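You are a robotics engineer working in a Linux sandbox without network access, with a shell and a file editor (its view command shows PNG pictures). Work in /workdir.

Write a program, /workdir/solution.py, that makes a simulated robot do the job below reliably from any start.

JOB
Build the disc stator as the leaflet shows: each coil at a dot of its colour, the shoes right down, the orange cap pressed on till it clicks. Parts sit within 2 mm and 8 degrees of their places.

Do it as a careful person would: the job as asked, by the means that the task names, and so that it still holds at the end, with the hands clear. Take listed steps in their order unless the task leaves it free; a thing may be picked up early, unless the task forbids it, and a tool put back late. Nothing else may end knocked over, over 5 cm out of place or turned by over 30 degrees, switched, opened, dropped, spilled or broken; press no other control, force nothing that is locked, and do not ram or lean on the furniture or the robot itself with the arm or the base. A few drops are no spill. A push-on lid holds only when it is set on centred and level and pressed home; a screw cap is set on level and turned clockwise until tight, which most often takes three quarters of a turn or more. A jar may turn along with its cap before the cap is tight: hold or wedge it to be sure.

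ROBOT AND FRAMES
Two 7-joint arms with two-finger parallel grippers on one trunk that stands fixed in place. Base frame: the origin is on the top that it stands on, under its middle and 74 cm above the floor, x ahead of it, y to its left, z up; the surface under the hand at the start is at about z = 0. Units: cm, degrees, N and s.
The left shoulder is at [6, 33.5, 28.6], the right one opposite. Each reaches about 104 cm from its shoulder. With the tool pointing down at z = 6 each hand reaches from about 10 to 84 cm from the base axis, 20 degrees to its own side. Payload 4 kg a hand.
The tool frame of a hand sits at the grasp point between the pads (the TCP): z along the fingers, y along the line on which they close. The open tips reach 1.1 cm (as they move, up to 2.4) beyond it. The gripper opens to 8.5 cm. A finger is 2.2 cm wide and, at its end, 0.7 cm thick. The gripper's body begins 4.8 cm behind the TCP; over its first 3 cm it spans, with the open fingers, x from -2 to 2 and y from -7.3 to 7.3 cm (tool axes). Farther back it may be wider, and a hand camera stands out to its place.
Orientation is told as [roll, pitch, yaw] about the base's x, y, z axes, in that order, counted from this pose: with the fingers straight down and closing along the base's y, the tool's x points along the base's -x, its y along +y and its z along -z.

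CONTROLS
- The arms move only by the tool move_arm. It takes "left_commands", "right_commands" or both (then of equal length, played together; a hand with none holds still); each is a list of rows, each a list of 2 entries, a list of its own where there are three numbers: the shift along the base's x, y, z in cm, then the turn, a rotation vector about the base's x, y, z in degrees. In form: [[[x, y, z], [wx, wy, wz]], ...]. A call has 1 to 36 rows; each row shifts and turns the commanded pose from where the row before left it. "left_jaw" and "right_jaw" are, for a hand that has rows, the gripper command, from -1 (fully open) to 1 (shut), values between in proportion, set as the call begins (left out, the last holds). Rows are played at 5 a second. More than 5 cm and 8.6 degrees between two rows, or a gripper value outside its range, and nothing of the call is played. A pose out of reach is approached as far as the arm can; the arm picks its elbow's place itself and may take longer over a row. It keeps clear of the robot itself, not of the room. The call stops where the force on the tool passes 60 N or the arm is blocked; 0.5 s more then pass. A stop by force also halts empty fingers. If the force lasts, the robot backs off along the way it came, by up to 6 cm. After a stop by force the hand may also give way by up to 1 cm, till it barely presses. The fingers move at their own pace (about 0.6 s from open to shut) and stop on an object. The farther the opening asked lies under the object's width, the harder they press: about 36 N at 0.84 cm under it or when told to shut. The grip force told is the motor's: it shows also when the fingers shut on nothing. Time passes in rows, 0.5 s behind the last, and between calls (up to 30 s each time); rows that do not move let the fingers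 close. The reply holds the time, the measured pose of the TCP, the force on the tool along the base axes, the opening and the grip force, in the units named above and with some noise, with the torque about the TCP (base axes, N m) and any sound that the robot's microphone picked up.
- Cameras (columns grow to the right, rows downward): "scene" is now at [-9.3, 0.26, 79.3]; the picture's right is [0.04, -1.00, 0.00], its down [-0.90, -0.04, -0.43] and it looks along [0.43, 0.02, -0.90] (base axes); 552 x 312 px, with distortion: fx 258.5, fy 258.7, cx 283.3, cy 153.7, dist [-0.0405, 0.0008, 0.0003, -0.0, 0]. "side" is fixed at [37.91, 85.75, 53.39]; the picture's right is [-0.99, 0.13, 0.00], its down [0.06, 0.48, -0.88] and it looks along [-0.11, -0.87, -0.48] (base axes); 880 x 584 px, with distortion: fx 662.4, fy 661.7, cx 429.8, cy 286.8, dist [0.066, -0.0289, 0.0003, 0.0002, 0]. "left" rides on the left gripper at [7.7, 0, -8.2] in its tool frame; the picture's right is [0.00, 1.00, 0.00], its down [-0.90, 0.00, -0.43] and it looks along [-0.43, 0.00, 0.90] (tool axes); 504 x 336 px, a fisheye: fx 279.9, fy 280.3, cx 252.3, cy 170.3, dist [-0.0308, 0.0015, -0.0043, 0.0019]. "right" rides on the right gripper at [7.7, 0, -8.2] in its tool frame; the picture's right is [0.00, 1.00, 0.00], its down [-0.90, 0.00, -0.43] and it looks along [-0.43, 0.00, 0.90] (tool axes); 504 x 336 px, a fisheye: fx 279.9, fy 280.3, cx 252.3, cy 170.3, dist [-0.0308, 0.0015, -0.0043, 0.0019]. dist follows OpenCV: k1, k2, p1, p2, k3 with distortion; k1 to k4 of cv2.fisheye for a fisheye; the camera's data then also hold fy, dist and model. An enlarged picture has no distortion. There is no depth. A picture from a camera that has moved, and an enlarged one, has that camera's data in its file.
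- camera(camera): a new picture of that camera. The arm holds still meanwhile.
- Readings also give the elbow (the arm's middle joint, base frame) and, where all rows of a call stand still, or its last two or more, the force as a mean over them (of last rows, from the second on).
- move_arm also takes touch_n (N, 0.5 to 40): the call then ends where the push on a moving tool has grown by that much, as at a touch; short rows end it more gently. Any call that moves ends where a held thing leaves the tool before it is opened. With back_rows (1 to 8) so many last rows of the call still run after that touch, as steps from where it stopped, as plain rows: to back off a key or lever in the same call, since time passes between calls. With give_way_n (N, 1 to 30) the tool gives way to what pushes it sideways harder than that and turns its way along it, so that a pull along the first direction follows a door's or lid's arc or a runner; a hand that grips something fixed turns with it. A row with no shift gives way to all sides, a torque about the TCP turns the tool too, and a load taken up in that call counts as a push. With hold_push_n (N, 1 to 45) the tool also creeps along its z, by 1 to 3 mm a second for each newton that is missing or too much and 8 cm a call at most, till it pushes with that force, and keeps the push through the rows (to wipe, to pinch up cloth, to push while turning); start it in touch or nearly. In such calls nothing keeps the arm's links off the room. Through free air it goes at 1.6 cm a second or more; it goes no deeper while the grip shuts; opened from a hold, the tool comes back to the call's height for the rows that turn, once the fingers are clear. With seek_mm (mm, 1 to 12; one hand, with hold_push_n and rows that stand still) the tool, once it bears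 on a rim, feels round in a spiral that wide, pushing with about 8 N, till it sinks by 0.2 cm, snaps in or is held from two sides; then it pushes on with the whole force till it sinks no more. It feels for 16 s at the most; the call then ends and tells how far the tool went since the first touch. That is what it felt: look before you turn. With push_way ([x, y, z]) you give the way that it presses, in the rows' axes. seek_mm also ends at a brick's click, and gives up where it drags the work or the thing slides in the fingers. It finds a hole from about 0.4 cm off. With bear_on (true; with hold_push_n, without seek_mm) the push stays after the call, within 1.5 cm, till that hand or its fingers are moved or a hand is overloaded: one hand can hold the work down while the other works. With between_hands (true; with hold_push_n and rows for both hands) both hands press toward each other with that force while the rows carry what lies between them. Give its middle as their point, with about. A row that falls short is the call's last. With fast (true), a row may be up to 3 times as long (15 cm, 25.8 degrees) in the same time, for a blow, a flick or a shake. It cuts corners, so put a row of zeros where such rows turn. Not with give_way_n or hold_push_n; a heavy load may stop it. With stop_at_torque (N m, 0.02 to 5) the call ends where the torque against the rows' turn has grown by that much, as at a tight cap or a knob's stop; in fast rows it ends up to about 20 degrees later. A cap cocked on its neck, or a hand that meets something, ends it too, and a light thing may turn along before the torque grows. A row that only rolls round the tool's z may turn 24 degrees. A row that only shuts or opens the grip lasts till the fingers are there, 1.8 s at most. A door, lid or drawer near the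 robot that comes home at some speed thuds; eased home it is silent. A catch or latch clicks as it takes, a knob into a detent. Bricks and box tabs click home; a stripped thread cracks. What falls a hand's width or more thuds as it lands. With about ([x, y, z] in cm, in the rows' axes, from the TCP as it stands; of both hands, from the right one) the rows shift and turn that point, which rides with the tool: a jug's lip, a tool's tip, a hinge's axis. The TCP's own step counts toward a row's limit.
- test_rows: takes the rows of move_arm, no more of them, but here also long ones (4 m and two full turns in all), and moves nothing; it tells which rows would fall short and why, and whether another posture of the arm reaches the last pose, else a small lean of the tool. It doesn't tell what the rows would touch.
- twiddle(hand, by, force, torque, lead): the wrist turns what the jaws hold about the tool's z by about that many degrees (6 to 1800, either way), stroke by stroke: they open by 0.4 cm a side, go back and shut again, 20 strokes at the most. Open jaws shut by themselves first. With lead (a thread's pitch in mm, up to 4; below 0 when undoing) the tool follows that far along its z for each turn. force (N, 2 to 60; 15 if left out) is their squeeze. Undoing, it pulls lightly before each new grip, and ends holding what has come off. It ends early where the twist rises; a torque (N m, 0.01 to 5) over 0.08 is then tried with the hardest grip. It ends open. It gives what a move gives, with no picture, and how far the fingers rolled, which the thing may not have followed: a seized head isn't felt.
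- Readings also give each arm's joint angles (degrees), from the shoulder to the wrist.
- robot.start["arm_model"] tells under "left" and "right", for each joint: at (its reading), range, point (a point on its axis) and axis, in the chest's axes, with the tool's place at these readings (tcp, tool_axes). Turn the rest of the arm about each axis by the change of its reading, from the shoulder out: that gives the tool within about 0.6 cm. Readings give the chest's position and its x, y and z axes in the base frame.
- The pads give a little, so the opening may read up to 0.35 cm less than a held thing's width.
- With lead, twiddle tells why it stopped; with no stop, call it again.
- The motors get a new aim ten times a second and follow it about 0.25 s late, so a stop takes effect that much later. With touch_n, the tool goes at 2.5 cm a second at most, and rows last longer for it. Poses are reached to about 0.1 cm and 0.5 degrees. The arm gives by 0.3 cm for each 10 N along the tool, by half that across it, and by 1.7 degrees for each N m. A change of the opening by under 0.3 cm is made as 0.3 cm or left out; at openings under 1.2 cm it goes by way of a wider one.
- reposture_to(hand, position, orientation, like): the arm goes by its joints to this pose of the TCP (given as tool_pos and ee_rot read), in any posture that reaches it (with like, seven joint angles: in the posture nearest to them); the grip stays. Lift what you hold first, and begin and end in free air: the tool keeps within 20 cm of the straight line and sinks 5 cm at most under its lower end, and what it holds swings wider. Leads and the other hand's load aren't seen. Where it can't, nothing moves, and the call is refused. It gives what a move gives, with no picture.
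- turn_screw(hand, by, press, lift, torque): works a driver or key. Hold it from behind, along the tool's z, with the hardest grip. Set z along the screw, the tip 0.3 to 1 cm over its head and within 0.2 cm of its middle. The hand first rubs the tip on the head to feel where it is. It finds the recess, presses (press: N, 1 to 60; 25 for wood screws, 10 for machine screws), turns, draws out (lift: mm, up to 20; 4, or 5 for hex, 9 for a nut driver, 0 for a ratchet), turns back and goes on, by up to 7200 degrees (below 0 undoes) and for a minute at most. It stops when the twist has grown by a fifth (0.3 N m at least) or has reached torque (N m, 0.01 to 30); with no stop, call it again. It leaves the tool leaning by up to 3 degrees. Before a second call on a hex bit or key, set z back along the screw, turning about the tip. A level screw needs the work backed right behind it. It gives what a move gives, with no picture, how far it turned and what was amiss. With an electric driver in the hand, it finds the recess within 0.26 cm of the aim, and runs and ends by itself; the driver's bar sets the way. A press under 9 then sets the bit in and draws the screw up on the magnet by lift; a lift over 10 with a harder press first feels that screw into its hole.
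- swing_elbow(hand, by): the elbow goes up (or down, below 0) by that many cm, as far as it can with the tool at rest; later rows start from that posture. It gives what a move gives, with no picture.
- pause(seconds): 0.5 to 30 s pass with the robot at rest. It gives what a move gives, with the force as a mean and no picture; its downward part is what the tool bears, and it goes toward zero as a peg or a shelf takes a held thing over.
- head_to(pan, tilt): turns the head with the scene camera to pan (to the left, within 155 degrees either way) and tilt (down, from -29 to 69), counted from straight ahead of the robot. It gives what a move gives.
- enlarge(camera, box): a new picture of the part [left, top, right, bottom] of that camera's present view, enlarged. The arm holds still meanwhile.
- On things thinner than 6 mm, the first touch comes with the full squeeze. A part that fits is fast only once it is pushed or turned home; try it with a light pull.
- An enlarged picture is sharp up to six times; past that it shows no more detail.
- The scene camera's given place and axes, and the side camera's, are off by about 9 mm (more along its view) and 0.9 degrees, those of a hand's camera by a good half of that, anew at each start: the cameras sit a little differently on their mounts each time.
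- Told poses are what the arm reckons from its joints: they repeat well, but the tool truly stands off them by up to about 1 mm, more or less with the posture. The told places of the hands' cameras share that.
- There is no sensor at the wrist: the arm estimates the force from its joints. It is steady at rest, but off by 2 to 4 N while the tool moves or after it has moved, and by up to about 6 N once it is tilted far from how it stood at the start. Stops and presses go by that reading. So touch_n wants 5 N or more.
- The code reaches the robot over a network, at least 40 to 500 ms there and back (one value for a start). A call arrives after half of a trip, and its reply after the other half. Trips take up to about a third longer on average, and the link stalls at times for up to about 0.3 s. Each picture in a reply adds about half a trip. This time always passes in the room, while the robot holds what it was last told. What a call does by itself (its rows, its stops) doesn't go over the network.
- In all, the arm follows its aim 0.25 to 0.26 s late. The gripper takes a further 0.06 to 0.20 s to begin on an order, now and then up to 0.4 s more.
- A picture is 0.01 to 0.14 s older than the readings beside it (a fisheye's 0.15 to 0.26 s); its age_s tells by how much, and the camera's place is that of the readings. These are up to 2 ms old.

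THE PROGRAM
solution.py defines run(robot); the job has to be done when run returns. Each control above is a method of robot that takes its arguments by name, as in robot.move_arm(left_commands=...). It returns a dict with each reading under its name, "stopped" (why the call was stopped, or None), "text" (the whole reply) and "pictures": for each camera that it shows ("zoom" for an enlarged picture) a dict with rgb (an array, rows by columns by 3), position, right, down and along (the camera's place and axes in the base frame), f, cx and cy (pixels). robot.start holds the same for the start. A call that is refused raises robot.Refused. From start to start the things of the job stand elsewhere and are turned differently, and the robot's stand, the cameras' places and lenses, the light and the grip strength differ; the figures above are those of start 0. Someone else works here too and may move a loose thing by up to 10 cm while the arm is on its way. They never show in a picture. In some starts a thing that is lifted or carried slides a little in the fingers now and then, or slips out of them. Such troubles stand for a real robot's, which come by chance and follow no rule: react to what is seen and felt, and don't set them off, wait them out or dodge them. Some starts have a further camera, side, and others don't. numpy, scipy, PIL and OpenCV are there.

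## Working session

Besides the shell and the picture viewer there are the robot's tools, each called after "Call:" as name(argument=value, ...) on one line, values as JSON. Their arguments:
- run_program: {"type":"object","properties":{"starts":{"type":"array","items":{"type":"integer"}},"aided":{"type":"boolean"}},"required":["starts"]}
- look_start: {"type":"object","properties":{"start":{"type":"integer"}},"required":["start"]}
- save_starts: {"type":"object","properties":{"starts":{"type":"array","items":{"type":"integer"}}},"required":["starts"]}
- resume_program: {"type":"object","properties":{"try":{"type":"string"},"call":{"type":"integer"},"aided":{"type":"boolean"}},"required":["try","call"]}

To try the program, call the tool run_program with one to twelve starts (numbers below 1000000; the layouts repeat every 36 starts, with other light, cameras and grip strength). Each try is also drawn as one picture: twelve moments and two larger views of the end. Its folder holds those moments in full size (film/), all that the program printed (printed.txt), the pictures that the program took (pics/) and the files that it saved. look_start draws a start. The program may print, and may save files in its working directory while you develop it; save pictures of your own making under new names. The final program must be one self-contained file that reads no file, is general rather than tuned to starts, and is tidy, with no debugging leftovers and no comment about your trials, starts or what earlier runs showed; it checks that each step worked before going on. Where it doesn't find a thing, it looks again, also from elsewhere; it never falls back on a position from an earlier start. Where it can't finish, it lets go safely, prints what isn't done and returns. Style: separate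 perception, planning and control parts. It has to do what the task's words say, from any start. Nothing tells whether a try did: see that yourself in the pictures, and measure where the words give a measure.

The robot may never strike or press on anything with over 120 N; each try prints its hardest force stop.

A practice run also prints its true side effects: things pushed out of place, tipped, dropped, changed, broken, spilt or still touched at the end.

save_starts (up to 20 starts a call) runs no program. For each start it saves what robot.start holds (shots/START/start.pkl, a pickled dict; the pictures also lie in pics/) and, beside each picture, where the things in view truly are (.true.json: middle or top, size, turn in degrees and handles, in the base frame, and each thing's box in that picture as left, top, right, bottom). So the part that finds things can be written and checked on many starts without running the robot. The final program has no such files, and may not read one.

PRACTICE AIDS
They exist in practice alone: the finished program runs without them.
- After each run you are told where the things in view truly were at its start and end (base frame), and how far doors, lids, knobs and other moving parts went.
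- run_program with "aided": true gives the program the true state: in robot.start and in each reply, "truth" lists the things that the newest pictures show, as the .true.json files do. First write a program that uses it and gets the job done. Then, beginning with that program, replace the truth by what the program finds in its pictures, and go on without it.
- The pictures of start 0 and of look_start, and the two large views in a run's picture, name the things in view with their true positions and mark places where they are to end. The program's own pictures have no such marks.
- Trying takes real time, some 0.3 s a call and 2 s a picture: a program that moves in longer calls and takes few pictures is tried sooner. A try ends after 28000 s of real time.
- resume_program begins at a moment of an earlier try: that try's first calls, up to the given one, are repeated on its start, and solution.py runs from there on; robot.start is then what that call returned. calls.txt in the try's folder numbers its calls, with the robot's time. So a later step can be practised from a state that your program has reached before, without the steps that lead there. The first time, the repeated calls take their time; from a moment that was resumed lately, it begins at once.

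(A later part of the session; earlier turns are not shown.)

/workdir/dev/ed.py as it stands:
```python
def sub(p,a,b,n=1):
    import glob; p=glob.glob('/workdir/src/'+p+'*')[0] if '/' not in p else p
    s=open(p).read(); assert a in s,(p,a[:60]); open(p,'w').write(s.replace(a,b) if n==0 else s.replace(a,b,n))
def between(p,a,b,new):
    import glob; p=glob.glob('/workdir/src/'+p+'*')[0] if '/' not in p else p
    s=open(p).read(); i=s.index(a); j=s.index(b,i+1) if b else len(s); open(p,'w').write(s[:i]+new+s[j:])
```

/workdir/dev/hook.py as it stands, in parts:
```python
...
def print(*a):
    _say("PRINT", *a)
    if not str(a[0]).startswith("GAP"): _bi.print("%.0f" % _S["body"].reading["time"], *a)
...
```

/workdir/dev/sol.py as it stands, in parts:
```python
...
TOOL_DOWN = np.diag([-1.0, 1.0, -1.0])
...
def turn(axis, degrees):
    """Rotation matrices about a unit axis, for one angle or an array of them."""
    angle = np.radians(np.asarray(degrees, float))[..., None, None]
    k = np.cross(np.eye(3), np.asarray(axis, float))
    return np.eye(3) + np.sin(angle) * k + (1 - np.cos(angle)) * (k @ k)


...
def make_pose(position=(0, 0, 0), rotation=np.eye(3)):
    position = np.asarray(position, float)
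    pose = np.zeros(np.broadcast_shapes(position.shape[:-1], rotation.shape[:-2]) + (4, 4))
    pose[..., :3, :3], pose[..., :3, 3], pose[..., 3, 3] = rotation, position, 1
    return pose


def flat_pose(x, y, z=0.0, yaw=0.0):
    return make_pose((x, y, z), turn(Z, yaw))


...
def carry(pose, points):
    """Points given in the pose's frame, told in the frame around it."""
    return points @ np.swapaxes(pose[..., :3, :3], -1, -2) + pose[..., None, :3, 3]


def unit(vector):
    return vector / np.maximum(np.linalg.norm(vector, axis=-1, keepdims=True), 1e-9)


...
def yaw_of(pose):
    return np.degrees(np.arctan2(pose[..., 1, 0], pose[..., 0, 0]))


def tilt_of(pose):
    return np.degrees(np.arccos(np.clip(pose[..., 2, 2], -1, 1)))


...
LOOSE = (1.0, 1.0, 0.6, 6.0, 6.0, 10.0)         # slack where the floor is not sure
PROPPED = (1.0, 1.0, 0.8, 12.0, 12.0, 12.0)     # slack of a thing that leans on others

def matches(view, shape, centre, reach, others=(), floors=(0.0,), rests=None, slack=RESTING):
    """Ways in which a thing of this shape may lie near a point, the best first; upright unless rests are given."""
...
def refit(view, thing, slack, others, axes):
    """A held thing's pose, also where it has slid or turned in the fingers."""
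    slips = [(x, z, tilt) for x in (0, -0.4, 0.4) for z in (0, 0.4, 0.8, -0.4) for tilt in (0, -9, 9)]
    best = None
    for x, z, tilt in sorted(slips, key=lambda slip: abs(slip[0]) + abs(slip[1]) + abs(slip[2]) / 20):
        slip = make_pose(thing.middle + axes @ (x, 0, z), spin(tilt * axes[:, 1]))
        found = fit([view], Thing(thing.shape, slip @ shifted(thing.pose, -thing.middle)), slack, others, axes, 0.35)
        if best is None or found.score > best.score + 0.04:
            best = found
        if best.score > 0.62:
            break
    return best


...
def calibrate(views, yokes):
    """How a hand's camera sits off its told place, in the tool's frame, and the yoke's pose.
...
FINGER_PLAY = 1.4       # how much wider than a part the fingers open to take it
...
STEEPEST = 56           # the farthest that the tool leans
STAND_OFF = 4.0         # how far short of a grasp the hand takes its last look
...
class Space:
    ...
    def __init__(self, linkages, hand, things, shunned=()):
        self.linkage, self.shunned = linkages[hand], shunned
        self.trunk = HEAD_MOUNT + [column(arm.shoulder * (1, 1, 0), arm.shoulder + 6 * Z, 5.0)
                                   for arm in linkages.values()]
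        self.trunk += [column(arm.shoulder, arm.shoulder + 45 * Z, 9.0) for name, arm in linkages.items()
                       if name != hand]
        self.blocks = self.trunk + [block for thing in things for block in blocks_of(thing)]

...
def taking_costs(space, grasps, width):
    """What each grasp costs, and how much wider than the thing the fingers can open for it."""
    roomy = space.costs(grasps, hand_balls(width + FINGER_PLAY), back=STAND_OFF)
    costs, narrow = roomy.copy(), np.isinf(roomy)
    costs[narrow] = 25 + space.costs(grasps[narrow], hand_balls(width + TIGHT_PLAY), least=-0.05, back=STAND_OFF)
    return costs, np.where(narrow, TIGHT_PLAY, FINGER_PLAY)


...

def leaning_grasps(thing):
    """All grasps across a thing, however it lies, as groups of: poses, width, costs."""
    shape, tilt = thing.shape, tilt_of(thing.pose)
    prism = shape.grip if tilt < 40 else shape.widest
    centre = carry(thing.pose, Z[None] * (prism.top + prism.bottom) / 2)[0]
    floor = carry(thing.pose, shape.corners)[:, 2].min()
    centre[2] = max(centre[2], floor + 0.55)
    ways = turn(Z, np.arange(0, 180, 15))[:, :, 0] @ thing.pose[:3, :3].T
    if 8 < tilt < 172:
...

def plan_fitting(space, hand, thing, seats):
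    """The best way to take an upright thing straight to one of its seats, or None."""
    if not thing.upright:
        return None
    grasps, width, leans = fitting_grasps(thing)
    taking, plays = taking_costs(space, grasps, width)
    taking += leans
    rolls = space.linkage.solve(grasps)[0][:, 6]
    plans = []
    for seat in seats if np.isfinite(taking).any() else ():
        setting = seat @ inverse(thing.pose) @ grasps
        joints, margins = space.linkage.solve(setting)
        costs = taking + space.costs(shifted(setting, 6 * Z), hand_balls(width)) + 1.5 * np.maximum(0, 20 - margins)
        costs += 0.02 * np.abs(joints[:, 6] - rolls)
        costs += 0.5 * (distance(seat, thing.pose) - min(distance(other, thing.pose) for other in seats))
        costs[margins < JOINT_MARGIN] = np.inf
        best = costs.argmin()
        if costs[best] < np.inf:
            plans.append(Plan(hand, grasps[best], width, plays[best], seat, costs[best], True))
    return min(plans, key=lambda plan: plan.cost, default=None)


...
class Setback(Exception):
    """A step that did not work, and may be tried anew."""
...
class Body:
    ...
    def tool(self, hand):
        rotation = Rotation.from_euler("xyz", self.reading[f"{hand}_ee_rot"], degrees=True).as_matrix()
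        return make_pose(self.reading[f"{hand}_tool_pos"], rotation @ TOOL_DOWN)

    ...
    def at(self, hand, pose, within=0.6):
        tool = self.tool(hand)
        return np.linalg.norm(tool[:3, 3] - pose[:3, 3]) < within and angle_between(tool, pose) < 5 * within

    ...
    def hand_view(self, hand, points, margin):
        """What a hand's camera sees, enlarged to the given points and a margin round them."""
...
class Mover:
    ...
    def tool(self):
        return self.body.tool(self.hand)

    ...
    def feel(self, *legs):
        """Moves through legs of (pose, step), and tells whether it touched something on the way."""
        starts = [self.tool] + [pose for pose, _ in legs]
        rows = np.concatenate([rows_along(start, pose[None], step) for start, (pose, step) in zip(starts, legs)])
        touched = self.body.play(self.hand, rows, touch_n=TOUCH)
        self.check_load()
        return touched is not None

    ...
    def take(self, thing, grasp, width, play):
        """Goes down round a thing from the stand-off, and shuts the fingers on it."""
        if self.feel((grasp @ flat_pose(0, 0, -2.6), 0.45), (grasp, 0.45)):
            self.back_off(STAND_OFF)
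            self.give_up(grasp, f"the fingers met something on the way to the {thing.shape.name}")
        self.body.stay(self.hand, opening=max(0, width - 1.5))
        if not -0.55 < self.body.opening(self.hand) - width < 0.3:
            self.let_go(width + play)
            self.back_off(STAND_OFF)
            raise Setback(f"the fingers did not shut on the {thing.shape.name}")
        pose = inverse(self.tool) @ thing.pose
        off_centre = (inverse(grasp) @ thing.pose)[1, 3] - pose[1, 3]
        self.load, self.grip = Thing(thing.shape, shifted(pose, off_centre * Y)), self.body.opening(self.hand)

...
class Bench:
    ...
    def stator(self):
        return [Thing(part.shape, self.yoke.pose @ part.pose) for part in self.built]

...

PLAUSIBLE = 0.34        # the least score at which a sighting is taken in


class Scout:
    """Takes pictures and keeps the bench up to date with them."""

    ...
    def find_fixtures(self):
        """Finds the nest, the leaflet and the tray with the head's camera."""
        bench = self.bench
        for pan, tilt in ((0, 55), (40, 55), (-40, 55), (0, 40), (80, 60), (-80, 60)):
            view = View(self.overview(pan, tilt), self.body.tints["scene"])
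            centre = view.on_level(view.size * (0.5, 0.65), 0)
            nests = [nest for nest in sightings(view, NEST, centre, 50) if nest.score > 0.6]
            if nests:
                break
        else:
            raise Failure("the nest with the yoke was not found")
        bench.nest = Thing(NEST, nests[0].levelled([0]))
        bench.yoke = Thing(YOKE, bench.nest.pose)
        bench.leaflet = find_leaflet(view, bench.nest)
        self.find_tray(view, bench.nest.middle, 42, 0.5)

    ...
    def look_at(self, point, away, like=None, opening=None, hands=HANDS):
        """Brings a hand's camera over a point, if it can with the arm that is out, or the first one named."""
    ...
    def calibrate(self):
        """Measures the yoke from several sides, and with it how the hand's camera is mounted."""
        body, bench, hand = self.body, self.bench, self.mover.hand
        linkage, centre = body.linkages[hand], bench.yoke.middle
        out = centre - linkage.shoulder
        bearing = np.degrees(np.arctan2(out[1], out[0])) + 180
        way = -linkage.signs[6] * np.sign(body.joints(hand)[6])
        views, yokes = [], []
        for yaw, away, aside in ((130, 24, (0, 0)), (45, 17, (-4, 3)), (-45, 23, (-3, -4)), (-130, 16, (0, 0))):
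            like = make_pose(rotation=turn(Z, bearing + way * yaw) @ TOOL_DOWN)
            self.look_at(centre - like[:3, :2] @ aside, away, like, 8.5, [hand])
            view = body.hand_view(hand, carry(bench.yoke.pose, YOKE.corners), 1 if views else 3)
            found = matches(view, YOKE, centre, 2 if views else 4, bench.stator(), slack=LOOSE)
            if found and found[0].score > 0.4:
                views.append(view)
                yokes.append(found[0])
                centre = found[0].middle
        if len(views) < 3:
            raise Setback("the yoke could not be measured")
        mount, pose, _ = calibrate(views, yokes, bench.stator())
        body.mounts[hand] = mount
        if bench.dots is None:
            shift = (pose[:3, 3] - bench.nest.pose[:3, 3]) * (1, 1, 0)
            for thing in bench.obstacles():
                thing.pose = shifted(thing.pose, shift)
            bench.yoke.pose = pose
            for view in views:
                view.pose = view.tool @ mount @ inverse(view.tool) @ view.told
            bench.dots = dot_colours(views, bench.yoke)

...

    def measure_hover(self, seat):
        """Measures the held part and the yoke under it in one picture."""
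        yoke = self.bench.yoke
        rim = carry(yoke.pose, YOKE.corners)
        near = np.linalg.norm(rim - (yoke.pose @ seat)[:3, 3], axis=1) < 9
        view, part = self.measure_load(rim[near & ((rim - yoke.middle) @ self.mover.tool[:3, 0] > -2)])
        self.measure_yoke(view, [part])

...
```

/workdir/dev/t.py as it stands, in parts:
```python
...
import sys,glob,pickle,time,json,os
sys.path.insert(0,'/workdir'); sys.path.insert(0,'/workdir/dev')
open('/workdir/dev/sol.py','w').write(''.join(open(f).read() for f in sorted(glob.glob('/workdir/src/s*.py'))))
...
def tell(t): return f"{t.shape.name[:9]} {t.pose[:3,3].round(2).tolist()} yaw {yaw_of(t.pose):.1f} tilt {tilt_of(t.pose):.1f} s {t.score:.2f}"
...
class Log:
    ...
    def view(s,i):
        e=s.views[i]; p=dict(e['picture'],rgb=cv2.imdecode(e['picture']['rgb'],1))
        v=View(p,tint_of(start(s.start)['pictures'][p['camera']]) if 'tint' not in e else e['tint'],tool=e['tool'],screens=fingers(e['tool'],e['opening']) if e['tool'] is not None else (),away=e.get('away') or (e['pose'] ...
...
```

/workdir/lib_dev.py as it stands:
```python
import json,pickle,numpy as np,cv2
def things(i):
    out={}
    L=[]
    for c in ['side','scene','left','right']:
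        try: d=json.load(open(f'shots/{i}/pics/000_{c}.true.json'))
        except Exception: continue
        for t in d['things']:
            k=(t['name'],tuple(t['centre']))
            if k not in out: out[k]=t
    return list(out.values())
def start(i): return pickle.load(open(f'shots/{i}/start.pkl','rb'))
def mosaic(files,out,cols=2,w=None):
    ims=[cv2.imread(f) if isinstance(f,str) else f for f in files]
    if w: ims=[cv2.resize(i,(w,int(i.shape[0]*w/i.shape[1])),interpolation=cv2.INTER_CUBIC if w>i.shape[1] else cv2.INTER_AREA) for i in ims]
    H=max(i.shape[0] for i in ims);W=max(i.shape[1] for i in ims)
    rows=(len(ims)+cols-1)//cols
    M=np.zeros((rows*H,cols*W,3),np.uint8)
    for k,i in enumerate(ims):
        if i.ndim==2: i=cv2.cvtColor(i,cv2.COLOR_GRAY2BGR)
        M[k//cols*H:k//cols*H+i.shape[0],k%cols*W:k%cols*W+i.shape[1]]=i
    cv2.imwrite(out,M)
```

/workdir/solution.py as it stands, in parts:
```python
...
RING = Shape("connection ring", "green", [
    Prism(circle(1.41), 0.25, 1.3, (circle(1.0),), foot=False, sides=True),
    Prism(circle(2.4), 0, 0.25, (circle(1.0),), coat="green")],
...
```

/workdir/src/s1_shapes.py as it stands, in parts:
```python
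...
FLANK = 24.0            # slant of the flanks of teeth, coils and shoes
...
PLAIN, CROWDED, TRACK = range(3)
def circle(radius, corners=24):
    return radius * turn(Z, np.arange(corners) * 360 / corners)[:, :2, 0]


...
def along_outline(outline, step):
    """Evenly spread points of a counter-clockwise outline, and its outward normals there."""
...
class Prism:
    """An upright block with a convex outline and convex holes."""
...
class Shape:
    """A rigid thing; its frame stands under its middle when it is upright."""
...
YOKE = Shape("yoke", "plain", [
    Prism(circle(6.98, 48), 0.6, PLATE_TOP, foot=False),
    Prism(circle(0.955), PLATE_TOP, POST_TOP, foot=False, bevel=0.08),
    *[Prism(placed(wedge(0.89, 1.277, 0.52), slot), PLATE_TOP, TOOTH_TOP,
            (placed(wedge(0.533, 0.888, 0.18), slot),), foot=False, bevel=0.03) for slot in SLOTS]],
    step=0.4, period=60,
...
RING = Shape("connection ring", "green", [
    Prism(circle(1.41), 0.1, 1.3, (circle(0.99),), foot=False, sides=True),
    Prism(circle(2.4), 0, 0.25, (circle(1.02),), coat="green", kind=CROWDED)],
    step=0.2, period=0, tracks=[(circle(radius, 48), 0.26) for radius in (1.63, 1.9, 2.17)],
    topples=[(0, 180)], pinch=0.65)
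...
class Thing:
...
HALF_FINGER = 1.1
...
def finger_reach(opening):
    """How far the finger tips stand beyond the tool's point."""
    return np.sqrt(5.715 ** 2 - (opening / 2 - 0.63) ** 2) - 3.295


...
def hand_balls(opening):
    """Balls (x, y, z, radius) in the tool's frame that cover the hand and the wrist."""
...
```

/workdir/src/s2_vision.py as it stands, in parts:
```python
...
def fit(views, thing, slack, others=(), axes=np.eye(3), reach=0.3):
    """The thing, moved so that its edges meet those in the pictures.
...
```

View /tmp/m.png

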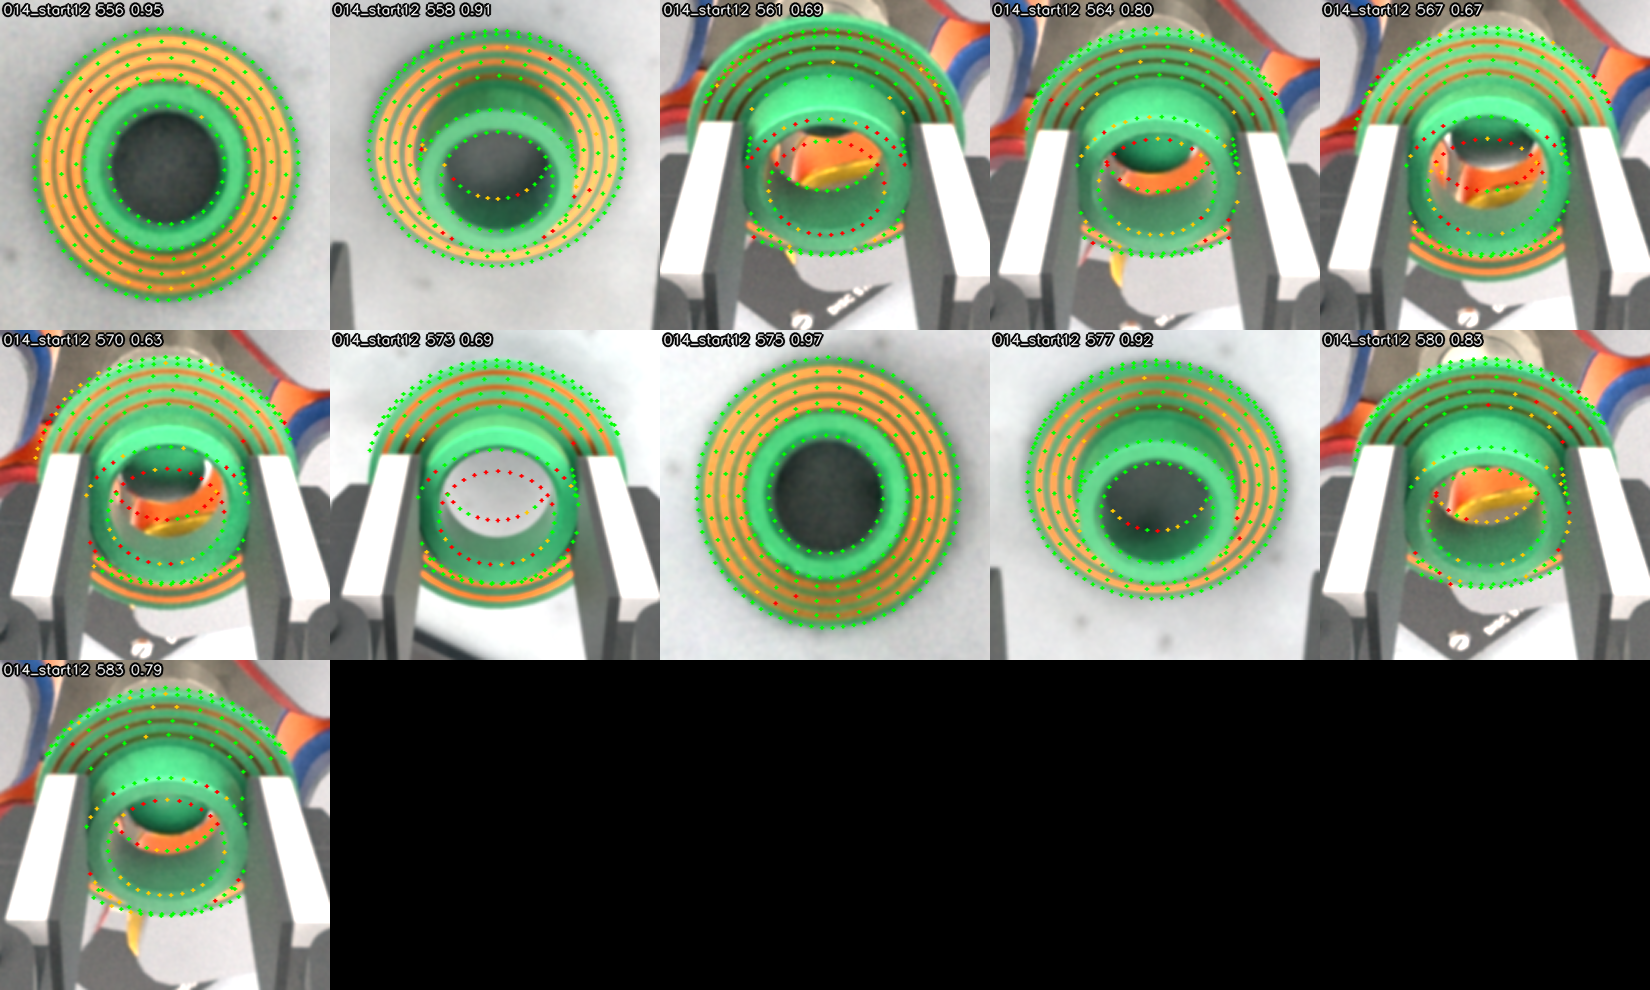

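```bash
cd /workdir && cat > /tmp/e3.py <<'E'
import sys; sys.path.insert(0,'/workdir/dev')
from ed import *
sub('s3','for tilt in (0, -9, 9)]','for tilt in (0, -9, 9, -18, 18)]')
sub('s3','best.score > 0.62','best.score > 0.76')
E
python3 /tmp/e3.py; cat > /tmp/r4.py <<'E'
import sys; sys.path.insert(0,'/workdir/dev')
from t import *
data=[]
for run in ['013_start1','014_start4','014_start17','014_start12']:
    L=Log(run); seen=set()
    for f in L.fits:
        i=f['views'][-1]; e=L.views[i]
        if f['name']!='connection ring' or i in seen or e['tool'] is None or f['score']<.4 or f['by']=='measure_seated': continue
        seen.add(i); v=L.view(i)
        if f['by']=='refit':
            r=refit(v,Thing(RING,f['start']),(0.3,0.05,0.15,0.7,3,1.5),(),v.tool[:3,:3]); print(run,i,tell(r))
            if i in (462,465,425,428,736,739,580,583): data.append((1,v,r.pose,f['start']))
        else: data.append((0,v,matches(v,RING,f['pose'][:3,3],2.5)[0].pose,None))
def mk(R,h,hub,bore,k): return Shape('r','green',[Prism(circle(hub,48),0.1,1.3,(circle(bore,48),),foot=False,sides=True),Prism(circle(R,48),0,h,(circle(bore+.03,48),),coat='green',kind=CROWDED)],step=.2,period=0,tracks=[(circle(r*k,48),h+.01) for r in (1.63,1.9,2.17)])
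for p in [(2.4,.25,1.41,.99,1),(2.4,.25,1.40,.98,1),(2.4,.3,1.4,.98,1),(2.42,.25,1.42,.99,1.008),(2.42,.25,1.42,1.01,1.008),(2.4,.2,1.4,.98,1),(2.4,.25,1.38,.98,1),(2.4,.25,1.4,1.0,1.008)]:
    S=mk(*p); out=[]
    for held,v,pose,st in data:
        ax=v.tool[:3,:3]; b=fit([v],Thing(S,pose),(.5,.5,.6,3,6,3),(),ax,.1)
        out.append([held,b.pose[2,3]-(st[2,3] if held else 0),tilt_of(b.pose),b.score])
    out=np.array(out); k=out[:,0]>0; print(p,'held',out[k,1:].mean(0),'table',out[~k,1:].mean(0))
E
python3 /tmp/r4.py; python3 dev/regress.py 013_start1 014_start4 014_start17 014_start12 2>&1 | cut -c1-200
```

```text
013_start1 462 connectio [24.34, 16.99, 6.86] yaw 29.5 tilt 0.1 s 0.81
013_start1 465 connectio [24.24, 17.07, 5.97] yaw 28.9 tilt 0.2 s 0.83
014_start4 425 connectio [53.2, -5.64, 6.84] yaw -1.3 tilt 1.7 s 0.78
014_start4 428 connectio [53.15, -5.88, 5.95] yaw -1.2 tilt 0.4 s 0.79
014_start17 736 connectio [47.02, 6.07, 6.8] yaw 0.9 tilt 0.5 s 0.86
014_start17 739 connectio [46.95, 5.93, 5.87] yaw 1.7 tilt 0.2 s 0.86
014_start12 561 connectio [29.35, 21.84, 7.22] yaw 30.2 tilt 1.7 s 0.81
014_start12 564 connectio [29.28, 21.77, 6.03] yaw 30.2 tilt 1.5 s 0.80
014_start12 567 connectio [29.35, 21.91, 6.3] yaw 31.1 tilt 20.1 s 0.89
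014_start12 570 connectio [29.2, 21.76, 6.17] yaw 31.3 tilt 20.0 s 0.87
014_start12 573 connectio [38.28, 6.91, 2.4] yaw 20.4 tilt 13.5 s 0.83
014_start12 580 connectio [29.14, 22.0, 7.0] yaw 30.2 tilt 0.8 s 0.83
014_start12 583 connectio [29.31, 21.86, 6.0] yaw 30.1 tilt 1.1 s 0.79
(2.4, 0.25, 1.41, 0.99, 1) held [0.02 0.92 0.82] table [0.18 1.65 0.94]
(2.4, 0.25, 1.4, 0.98, 1) held [0.04 0.94 0.81] table [0.17 1.34 0.94]
(2.4, 0.3, 1.4, 0.98, 1) held [0.01 0.83 0.79] table [0.13 1.39 0.93]
(2.42, 0.25, 1.42, 0.99, 1.008) held [-0.06  0.78  0.82] table [0.04 1.59 0.94]
(2.42, 0.25, 1.42, 1.01, 1.008) held [-0.08  0.78  0.84] table [0.04 1.7  0.94]
(2.4, 0.2, 1.4, 0.98, 1) held [0.11 0.93 0.81] table [0.23 1.55 0.93]
(2.4, 0.25, 1.38, 0.98, 1) held [0.02 1.03 0.81] table [0.18 1.34 0.94]
(2.4, 0.25, 1.4, 1.0, 1.008) held [0.01 0.95 0.83] table [0.1  1.56 0.94]
('cap', 'matches') 31 old [0.7  0.95] new [0.   0.82 0.93] d med [0.03 0.09 0.15 0.32] max [  0.69   0.57   5.12 179.67]
('cap', 'measure_seated') 9 old [0.36 0.84] new [0.35 0.36 0.84] d med [0.   0.01 0.01 0.12] max [0.03 0.07 0.22 0.48]
('cap', 'refit') 34 old [0.66 0.76] new [0.75 0.8  0.87] d med [0.   0.04 0.13 0.29] max [0.13 0.3  0.33 3.35]
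('coil', 'matches') 33 old [0.88 0.95] new [0.88 0.92 0.95] d med [0.   0.   0.   0.09] max [0.   0.01 0.01 0.88]
('coil', 'measure_seated') 96 old [0.3  0.76] new [0.28 0.41 0.76] d med [0.01 0.01 0.02 0.4 ] max [0.16 0.21 0.38 2.82]
('coil', 'refit') 56 old [0.8  0.85] new [0.8  0.84 0.85] d med [0. 0. 0. 0.] max [0. 0. 0. 0.]
('disc', 'matches') 5 old [0.62 0.98] new [0.62 0.9  0.98] d med [0. 0. 0. 0.] max [0.   0.   0.01 0.06]
('disc', 'measure_seated') 15 old [0.3  0.85] new [0.26 0.4  0.84] d med [0.  0.  0.  0.1] max [0.04 0.03 0.22 1.91]
('disc', 'refit') 9 old [0.68 0.9 ] new [0.85 0.88 0.91] d med [0. 0. 0. 0.] max [0.03 0.02 0.29 4.31]
('ring', 'matches') 6 old [0.84 0.88] new [0.91 0.92 0.96] d med [0.01 0.01 0.09 0.98] max [0.1  0.06 0.29 2.61]
('ring', 'measure_seated') 16 old [0.3 0.6] new [0.33 0.39 0.52] d med [0.05 0.03 0.35 1.19] max [0.42 0.22 0.82 4.67]
('ring', 'refit') 13 old [0.62 0.72] new [0.78 0.79 0.83] d med [0.03 0.03 0.07 0.64] max [ 0.3   0.3   0.33 19.71]
('shoe', 'matches') 95 old [0.37 0.82] new [0.38 0.61 0.81] d med [0.   0.   0.   0.05] max [  0.16   0.32   1.49 179.85]
('shoe', 'measure_seated') 75 old [0.3  0.69] new [0.3  0.64 0.7 ] d med [0.01 0.01 0.03 0.35] max [0.19 0.25 0.63 3.42]
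('shoe', 'refit') 70 old [0.57 0.74] new [0.57 0.71 0.75] d med [0. 0. 0. 0.] max [ 0.21  0.2   0.79 11.72]
('yoke', 'matches') 32 old [0.5  0.88] new [0.47 0.71 0.88] d med [0.01 0.   0.02 0.25] max [ 0.1   0.11  0.58 60.32]
('yoke', 'measure_yoke') 189 old [0.42 0.86] new [0.41 0.51 0.83] d med [0.   0.   0.   0.01] max [0.   0.   0.01 0.09]
```

View /tmp/m.png

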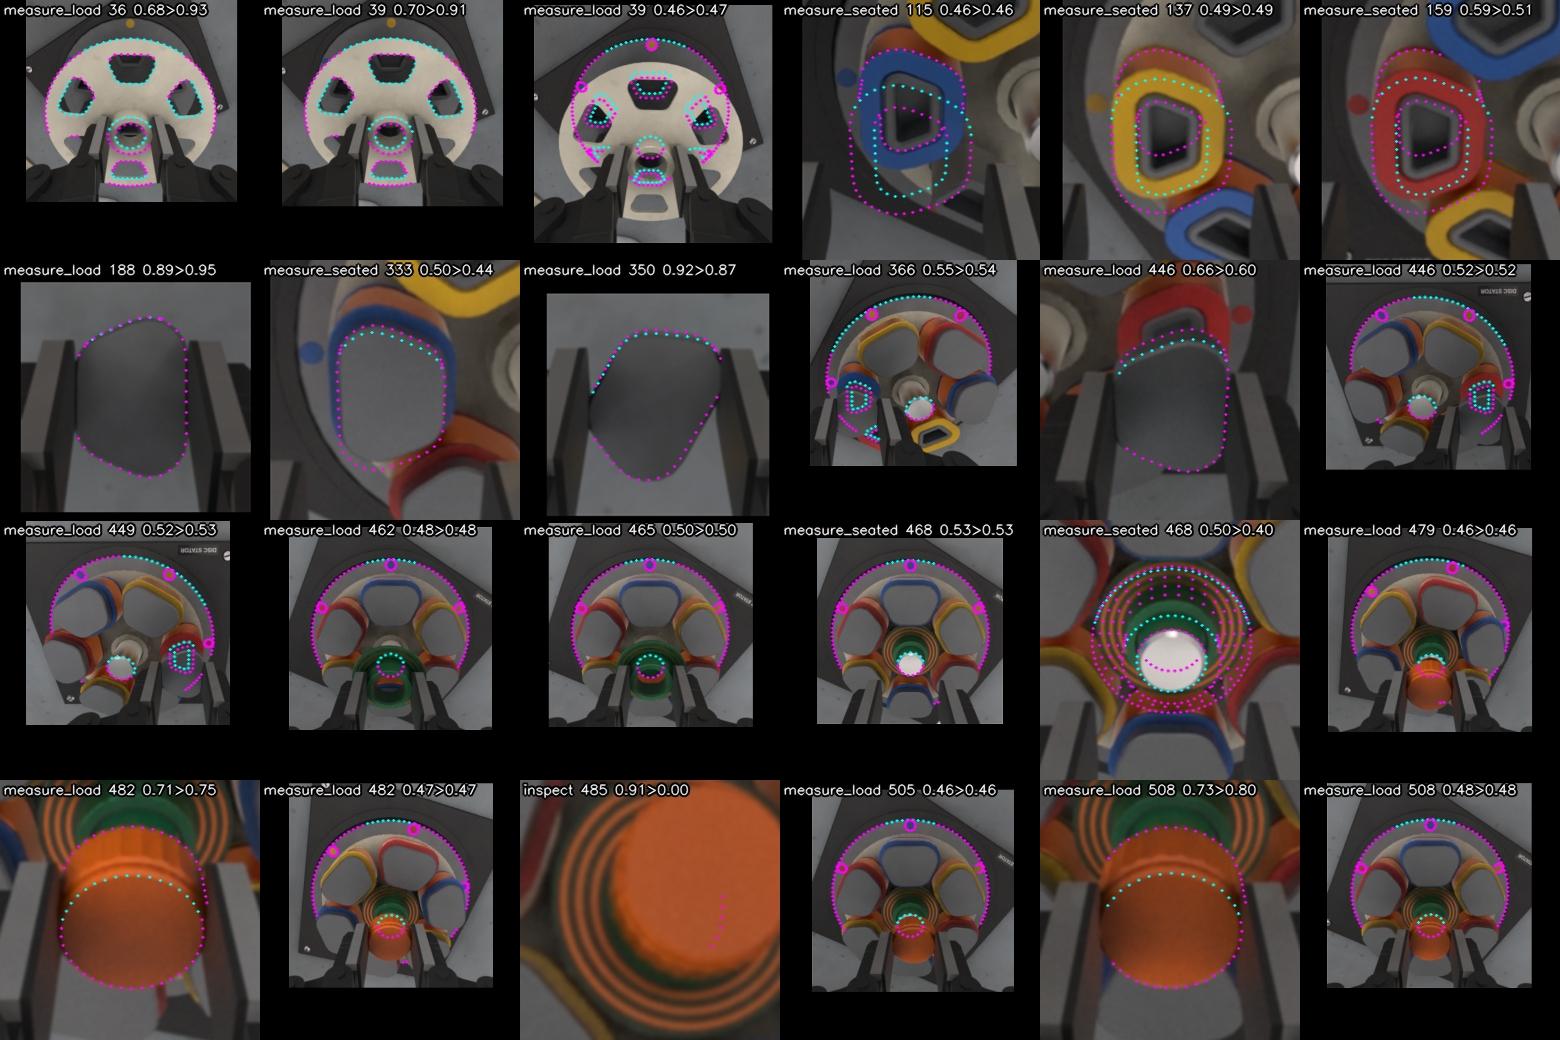

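```bash
cd /workdir && cat > /tmp/e4.py <<'E'
import sys; sys.path.insert(0,'/workdir/dev')
from ed import *
sub('s3','found.score > best.score + 0.04','found.score > best.score + 0.07')
sub('s1','(circle(0.99),), foot=False, sides=True','(circle(1.0),), foot=False, sides=True')
sub('s1','Prism(circle(2.4), 0, 0.25, (circle(1.02),)','Prism(circle(2.41, 48), 0, 0.25, (circle(1.03),)')
sub('s1','(1.63, 1.9, 2.17)','(1.64, 1.91, 2.18)')
# planning
sub('s4','45 * Z, 9.0)','45 * Z, 7.0)')
sub('s4','hand_balls(width + FINGER_PLAY), back=STAND_OFF)\n    costs, narrow','hand_balls(width + FINGER_PLAY), least=-0.02, back=STAND_OFF)\n    costs, narrow')
sub('s4','least=-0.05, back','least=-0.08, back')
between('s4','def leaning_grasps(','def plan_fitting(','''def contacts(outline, way):
    """The two points of an outline, as nearly opposite as can be, that jaws closing along a way press on."""
    points = along_outline(outline, 0.05)[0]
    across, aside = points @ way, points @ (way[1], -way[0])
    one, other = np.flatnonzero(across > across.max() - 0.01), np.flatnonzero(across < across.min() + 0.01)
    awry = np.abs(aside[one, None] - aside[other]) + 0.1 * np.abs(aside[one, None] + aside[other])
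    first, second = np.unravel_index(awry.argmin(), awry.shape)
    return points[[one[first], other[second]]]


def leaning_grasps(thing):
    """All grasps across a thing, however it lies, as groups of: poses, width, costs."""
    shape, tilt, axes = thing.shape, tilt_of(thing.pose), thing.pose[:3, :3]
    prism = shape.grip if tilt < 40 else shape.widest
    floor = carry(thing.pose, shape.corners)[:, 2].min()
    ways = turn(Z, (0, 90 - FLANK, 90, 90 + FLANK) if shape.period == 360 else range(0, 180, 15))[:, :, 0] @ axes.T
    if 8 < tilt < 172:
        ways = np.vstack([ways[np.abs(ways[:, 2]) < 0.25], unit(np.cross(axes[:, 2], Z))])
    lows = floor + np.array((shape.pinch, 0.5) if tilt < 8 else (0.1, 0.6, 1.2))
    for way in ways:
        ends = contacts(prism.outline, (way @ axes)[:2])
        ends = carry(thing.pose, np.insert(ends, 2, (prism.top + prism.bottom) / 2, axis=1))
        middle, width = np.maximum(ends.mean(0), (-np.inf, -np.inf, floor + 0.5)), (ends[0] - ends[1]) @ way
        awry = (ends[0] - ends[1] - width * way) / 2
        poses, costs = [], []
        for side, lean, room in itertools.product((1, -1), range(-STEEPEST, STEEPEST + 1, 7), middle[2] - lows):
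            closing = side * unit(way * (1, 1, 0))
            rotation = turn(closing, lean) @ np.transpose([np.cross(closing, -Z), closing, -Z])
            sine, cosine = np.sin(np.radians(abs(lean))), np.cos(np.radians(lean))
            spread = np.abs(awry @ rotation)
            inward = min(HALF_FINGER, max(0.55 * (room - 0.15) / max(sine, 0.01), 0.35 + spread[0]))
            depth = min(1.1, (room - inward * sine) / cosine)
            if depth > spread[2]:
                tip = middle + rotation @ ((HALF_FINGER - inward) * np.sign(rotation[2, 0]), 0, depth)
                poses.append(make_pose(tip - finger_reach(width) * rotation[:, 2], rotation))
                costs.append(0.4 * abs(lean) + 20 * max(0, 0.6 - min(depth - spread[2], inward - spread[0])))
        unsteady = 9 * abs((way @ axes)[1]) * (shape.period == 360) + 25 * np.linalg.norm(awry) + 60 * abs(way[2])
        if poses and width + FINGER_PLAY < 8.5:
            yield np.array(poses), width, np.array(costs) + unsteady


''')
# control
sub('s5','''        if self.feel((grasp @ flat_pose(0, 0, -2.6), 0.45), (grasp, 0.45)):
            self.back_off''','''        self.feel((grasp @ flat_pose(0, 0, -0.6), 0.45), (grasp, 0.3))
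        if not self.body.at(self.hand, grasp, 0.3):
            self.back_off''')
# scouting
between('s7','''        views, yokes = [], []''','''        body.mounts[hand] = mount''','''        views, yokes = [], []
        for yaw, away, aside in STATIONS:
            like = make_pose(rotation=turn(Z, bearing + way * yaw) @ TOOL_DOWN)
            self.look_at(centre - like[:3, :2] @ aside, away, like, 8.5, [hand])
            view = body.hand_view(hand, carry(flat_pose(*centre[:2]), YOKE.corners), 1 if views else 3)
            found = matches(view, YOKE, centre, 2 if views else 4, floors=(-1.6, -0.8, 0, 0.8, 1.6), slack=UNSURE)
            best = max(found, key=lambda yoke: yoke.score, default=None)
            if best and best.score > 0.65:
                views.append(view)
                yokes.append(best)
                centre = best.middle
            if len(views) == 4:
                break
        if len(views) < 3:
            raise Setback("the yoke could not be measured")
        mount, pose = calibrate(views, yokes)
''')
sub('s7','''PLAUSIBLE = 0.34        # the least score at which a sighting is taken in
''','''PLAUSIBLE = 0.34        # the least score at which a sighting is taken in
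# Where a hand's camera is calibrated: its turn, how far from the yoke, how far beside it.
STATIONS = ((130, 24, (0, 0)), (45, 17, (-4, 3)), (-45, 23, (-3, -4)), (-130, 16, (0, 0)),
            (-90, 27, (0, 0)), (0, 20, (0, 0)), (90, 21, (0, 0)))
''')
sub('s3','''PROPPED =''','''UNSURE = (1.0, 1.0, 1.0, 3.0, 3.0, 10.0)        # slack where the camera's place is not sure
PROPPED =''')
between('s7','''        bench = self.bench
        yoke = fit([view], bench.yoke''','''    def measure_hover''','''        bench, best = self.bench, None
        last = flat_pose(*bench.yoke.pose[:2, 3], 0, yaw_of(bench.yoke.pose))
        for x, y, yaw in ((0, 0, 0), (0, 0, 3), (0, 0, -3), (0.35, 0, 0), (-0.35, 0, 0), (0, 0.35, 0), (0, -0.35, 0),
                          (0, 0, 7), (0, 0, -7)):
            yoke = fit([view], Thing(YOKE, last @ flat_pose(x, y, 0, yaw)), (0.2, 0.2, 0.1, 0.15, 0.15, 1.5),
                       [*others, *bench.stator()])
            if best is None or yoke.score > best.score + 0.05:
                best = yoke
            if best.score > 0.7:
                break
        if best.score > 0.3:
            bench.yoke.pose = flat_pose(*best.pose[:3, 3], yaw_of(best.pose))

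''')
E
python3 /tmp/e4.py; cat dev/p1.py
```

```text
# offline planner check on truth layouts
import sys; sys.path.insert(0,'/workdir/dev')
from t import *
def world(i):
    st=start(i); job=Job(type('R',(),dict(start=st))); b=job.bench
    n,lf,tr=pickle.load(open(f'/tmp/fix{i}.pkl','rb')); T=things(i)
    d=[t for t in T if 'disc' in t['name']][0]; v=View(st['pictures']['scene'],tint_of(st['pictures']['scene']))
    D=matches(v,DISC,np.array(d['centre']),5)[0]; sh=(np.array(d['centre'])-D.middle)*(1,1,0)
    b.nest=Thing(NEST,Thing(NEST,shifted(n,sh)).levelled([0])); b.yoke=Thing(YOKE,b.nest.pose@flat_pose(0,0,0,17)); b.leaflet=Thing(LEAFLET,shifted(lf,sh))
    P=[t for t in T if t['centre'][2]==1.3 and 'shoe' in t['name'] and t['yaw']%45==0]
    # tray: snap to pockets
    R=turn(Z,P[0]['yaw']); C=np.array([t['centre'] for t in P])*(1,1,0); cands=[C[0]-R@(x,y,0) for x in(-2.55,3.45) for y in(-5.5,0,5.5)]
    ok=[c for c in cands if (np.abs((C-c)@R)[:,:2]<(4,6)).all()]
    b.tray=Thing(TRAY,make_pose(min(ok,key=lambda c:distance(c,shifted(tr,sh))),R)); b.dots=COIL_COLOURS*2
    for t in T:
        if t['name'] in SHAPES and SHAPES[t['name']] in PARTS:
            s=SHAPES[t['name']]; Rr=turn(Z,t['yaw'])@turn(Y,t['tilt']); b.loose.append(Thing(s,s.lying(Rr,*t['centre'][:2],t['foot_top_z'][0] if not t['tilt'] else 0)))
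    return job
if __name__=='__main__':
  for i in map(int,sys.argv[1:]):
    job=world(i); b=job.bench; out=[]; t0=time.time(); job.mover.hand='left'
    for shapes in STEPS:
        while b.known(shapes):
            th=job.planner.choose(b.known(shapes)); p=job.planner.plan(th)
            if p is None: out.append(f'!!{th.shape.name[:4]}{th.middle[:2].round(0)}'); b.loose.remove(th); continue
            b.loose.remove(th); b.vacated.append(th.middle); job.mover.hand=p.hand
            if p.seats: b.built.append(Thing(th.shape,inverse(b.yoke.pose)@p.goal)); out.append(p.hand[0])
            else: b.loose.append(Thing(th.shape,p.goal)); out.append(f'<{p.hand[0]} {th.shape.name[:4]} {th.middle[0]:.0f},{th.middle[1]:.0f} l{180-tilt_of(p.grasp):.0f} c{p.cost:.0f}>')
            if len(out)>30: break
    print(i,b.yoke.pose[:2,3].round(0),''.join(out),'%.0fs'%(time.time()-t0),flush=True)
```

```bash
cd /workdir && wc -l src/* && cat build.sh
```

```text
   102 src/s0_geometry.py
   302 src/s1_shapes.py
   302 src/s2_vision.py
   154 src/s3_finding.py
   367 src/s4_planning.py
   256 src/s5_control.py
    95 src/s6_bench.py
   275 src/s7_scout.py
   268 src/s8_job.py
  2121 total
#!/bin/bash
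# build.sh        -> final solution.py ; build.sh dev [file...] -> with dev hooks appended
cd /workdir
cat src/s*.py > /tmp/sol.py
cp /tmp/sol.py dev/sol.py
if [ "$1" = dev ]; then shift; for f in "$@"; do printf '\n\n' >> /tmp/sol.py; cat dev/$f >> /tmp/sol.py; done; fi
cp /tmp/sol.py solution.py
```

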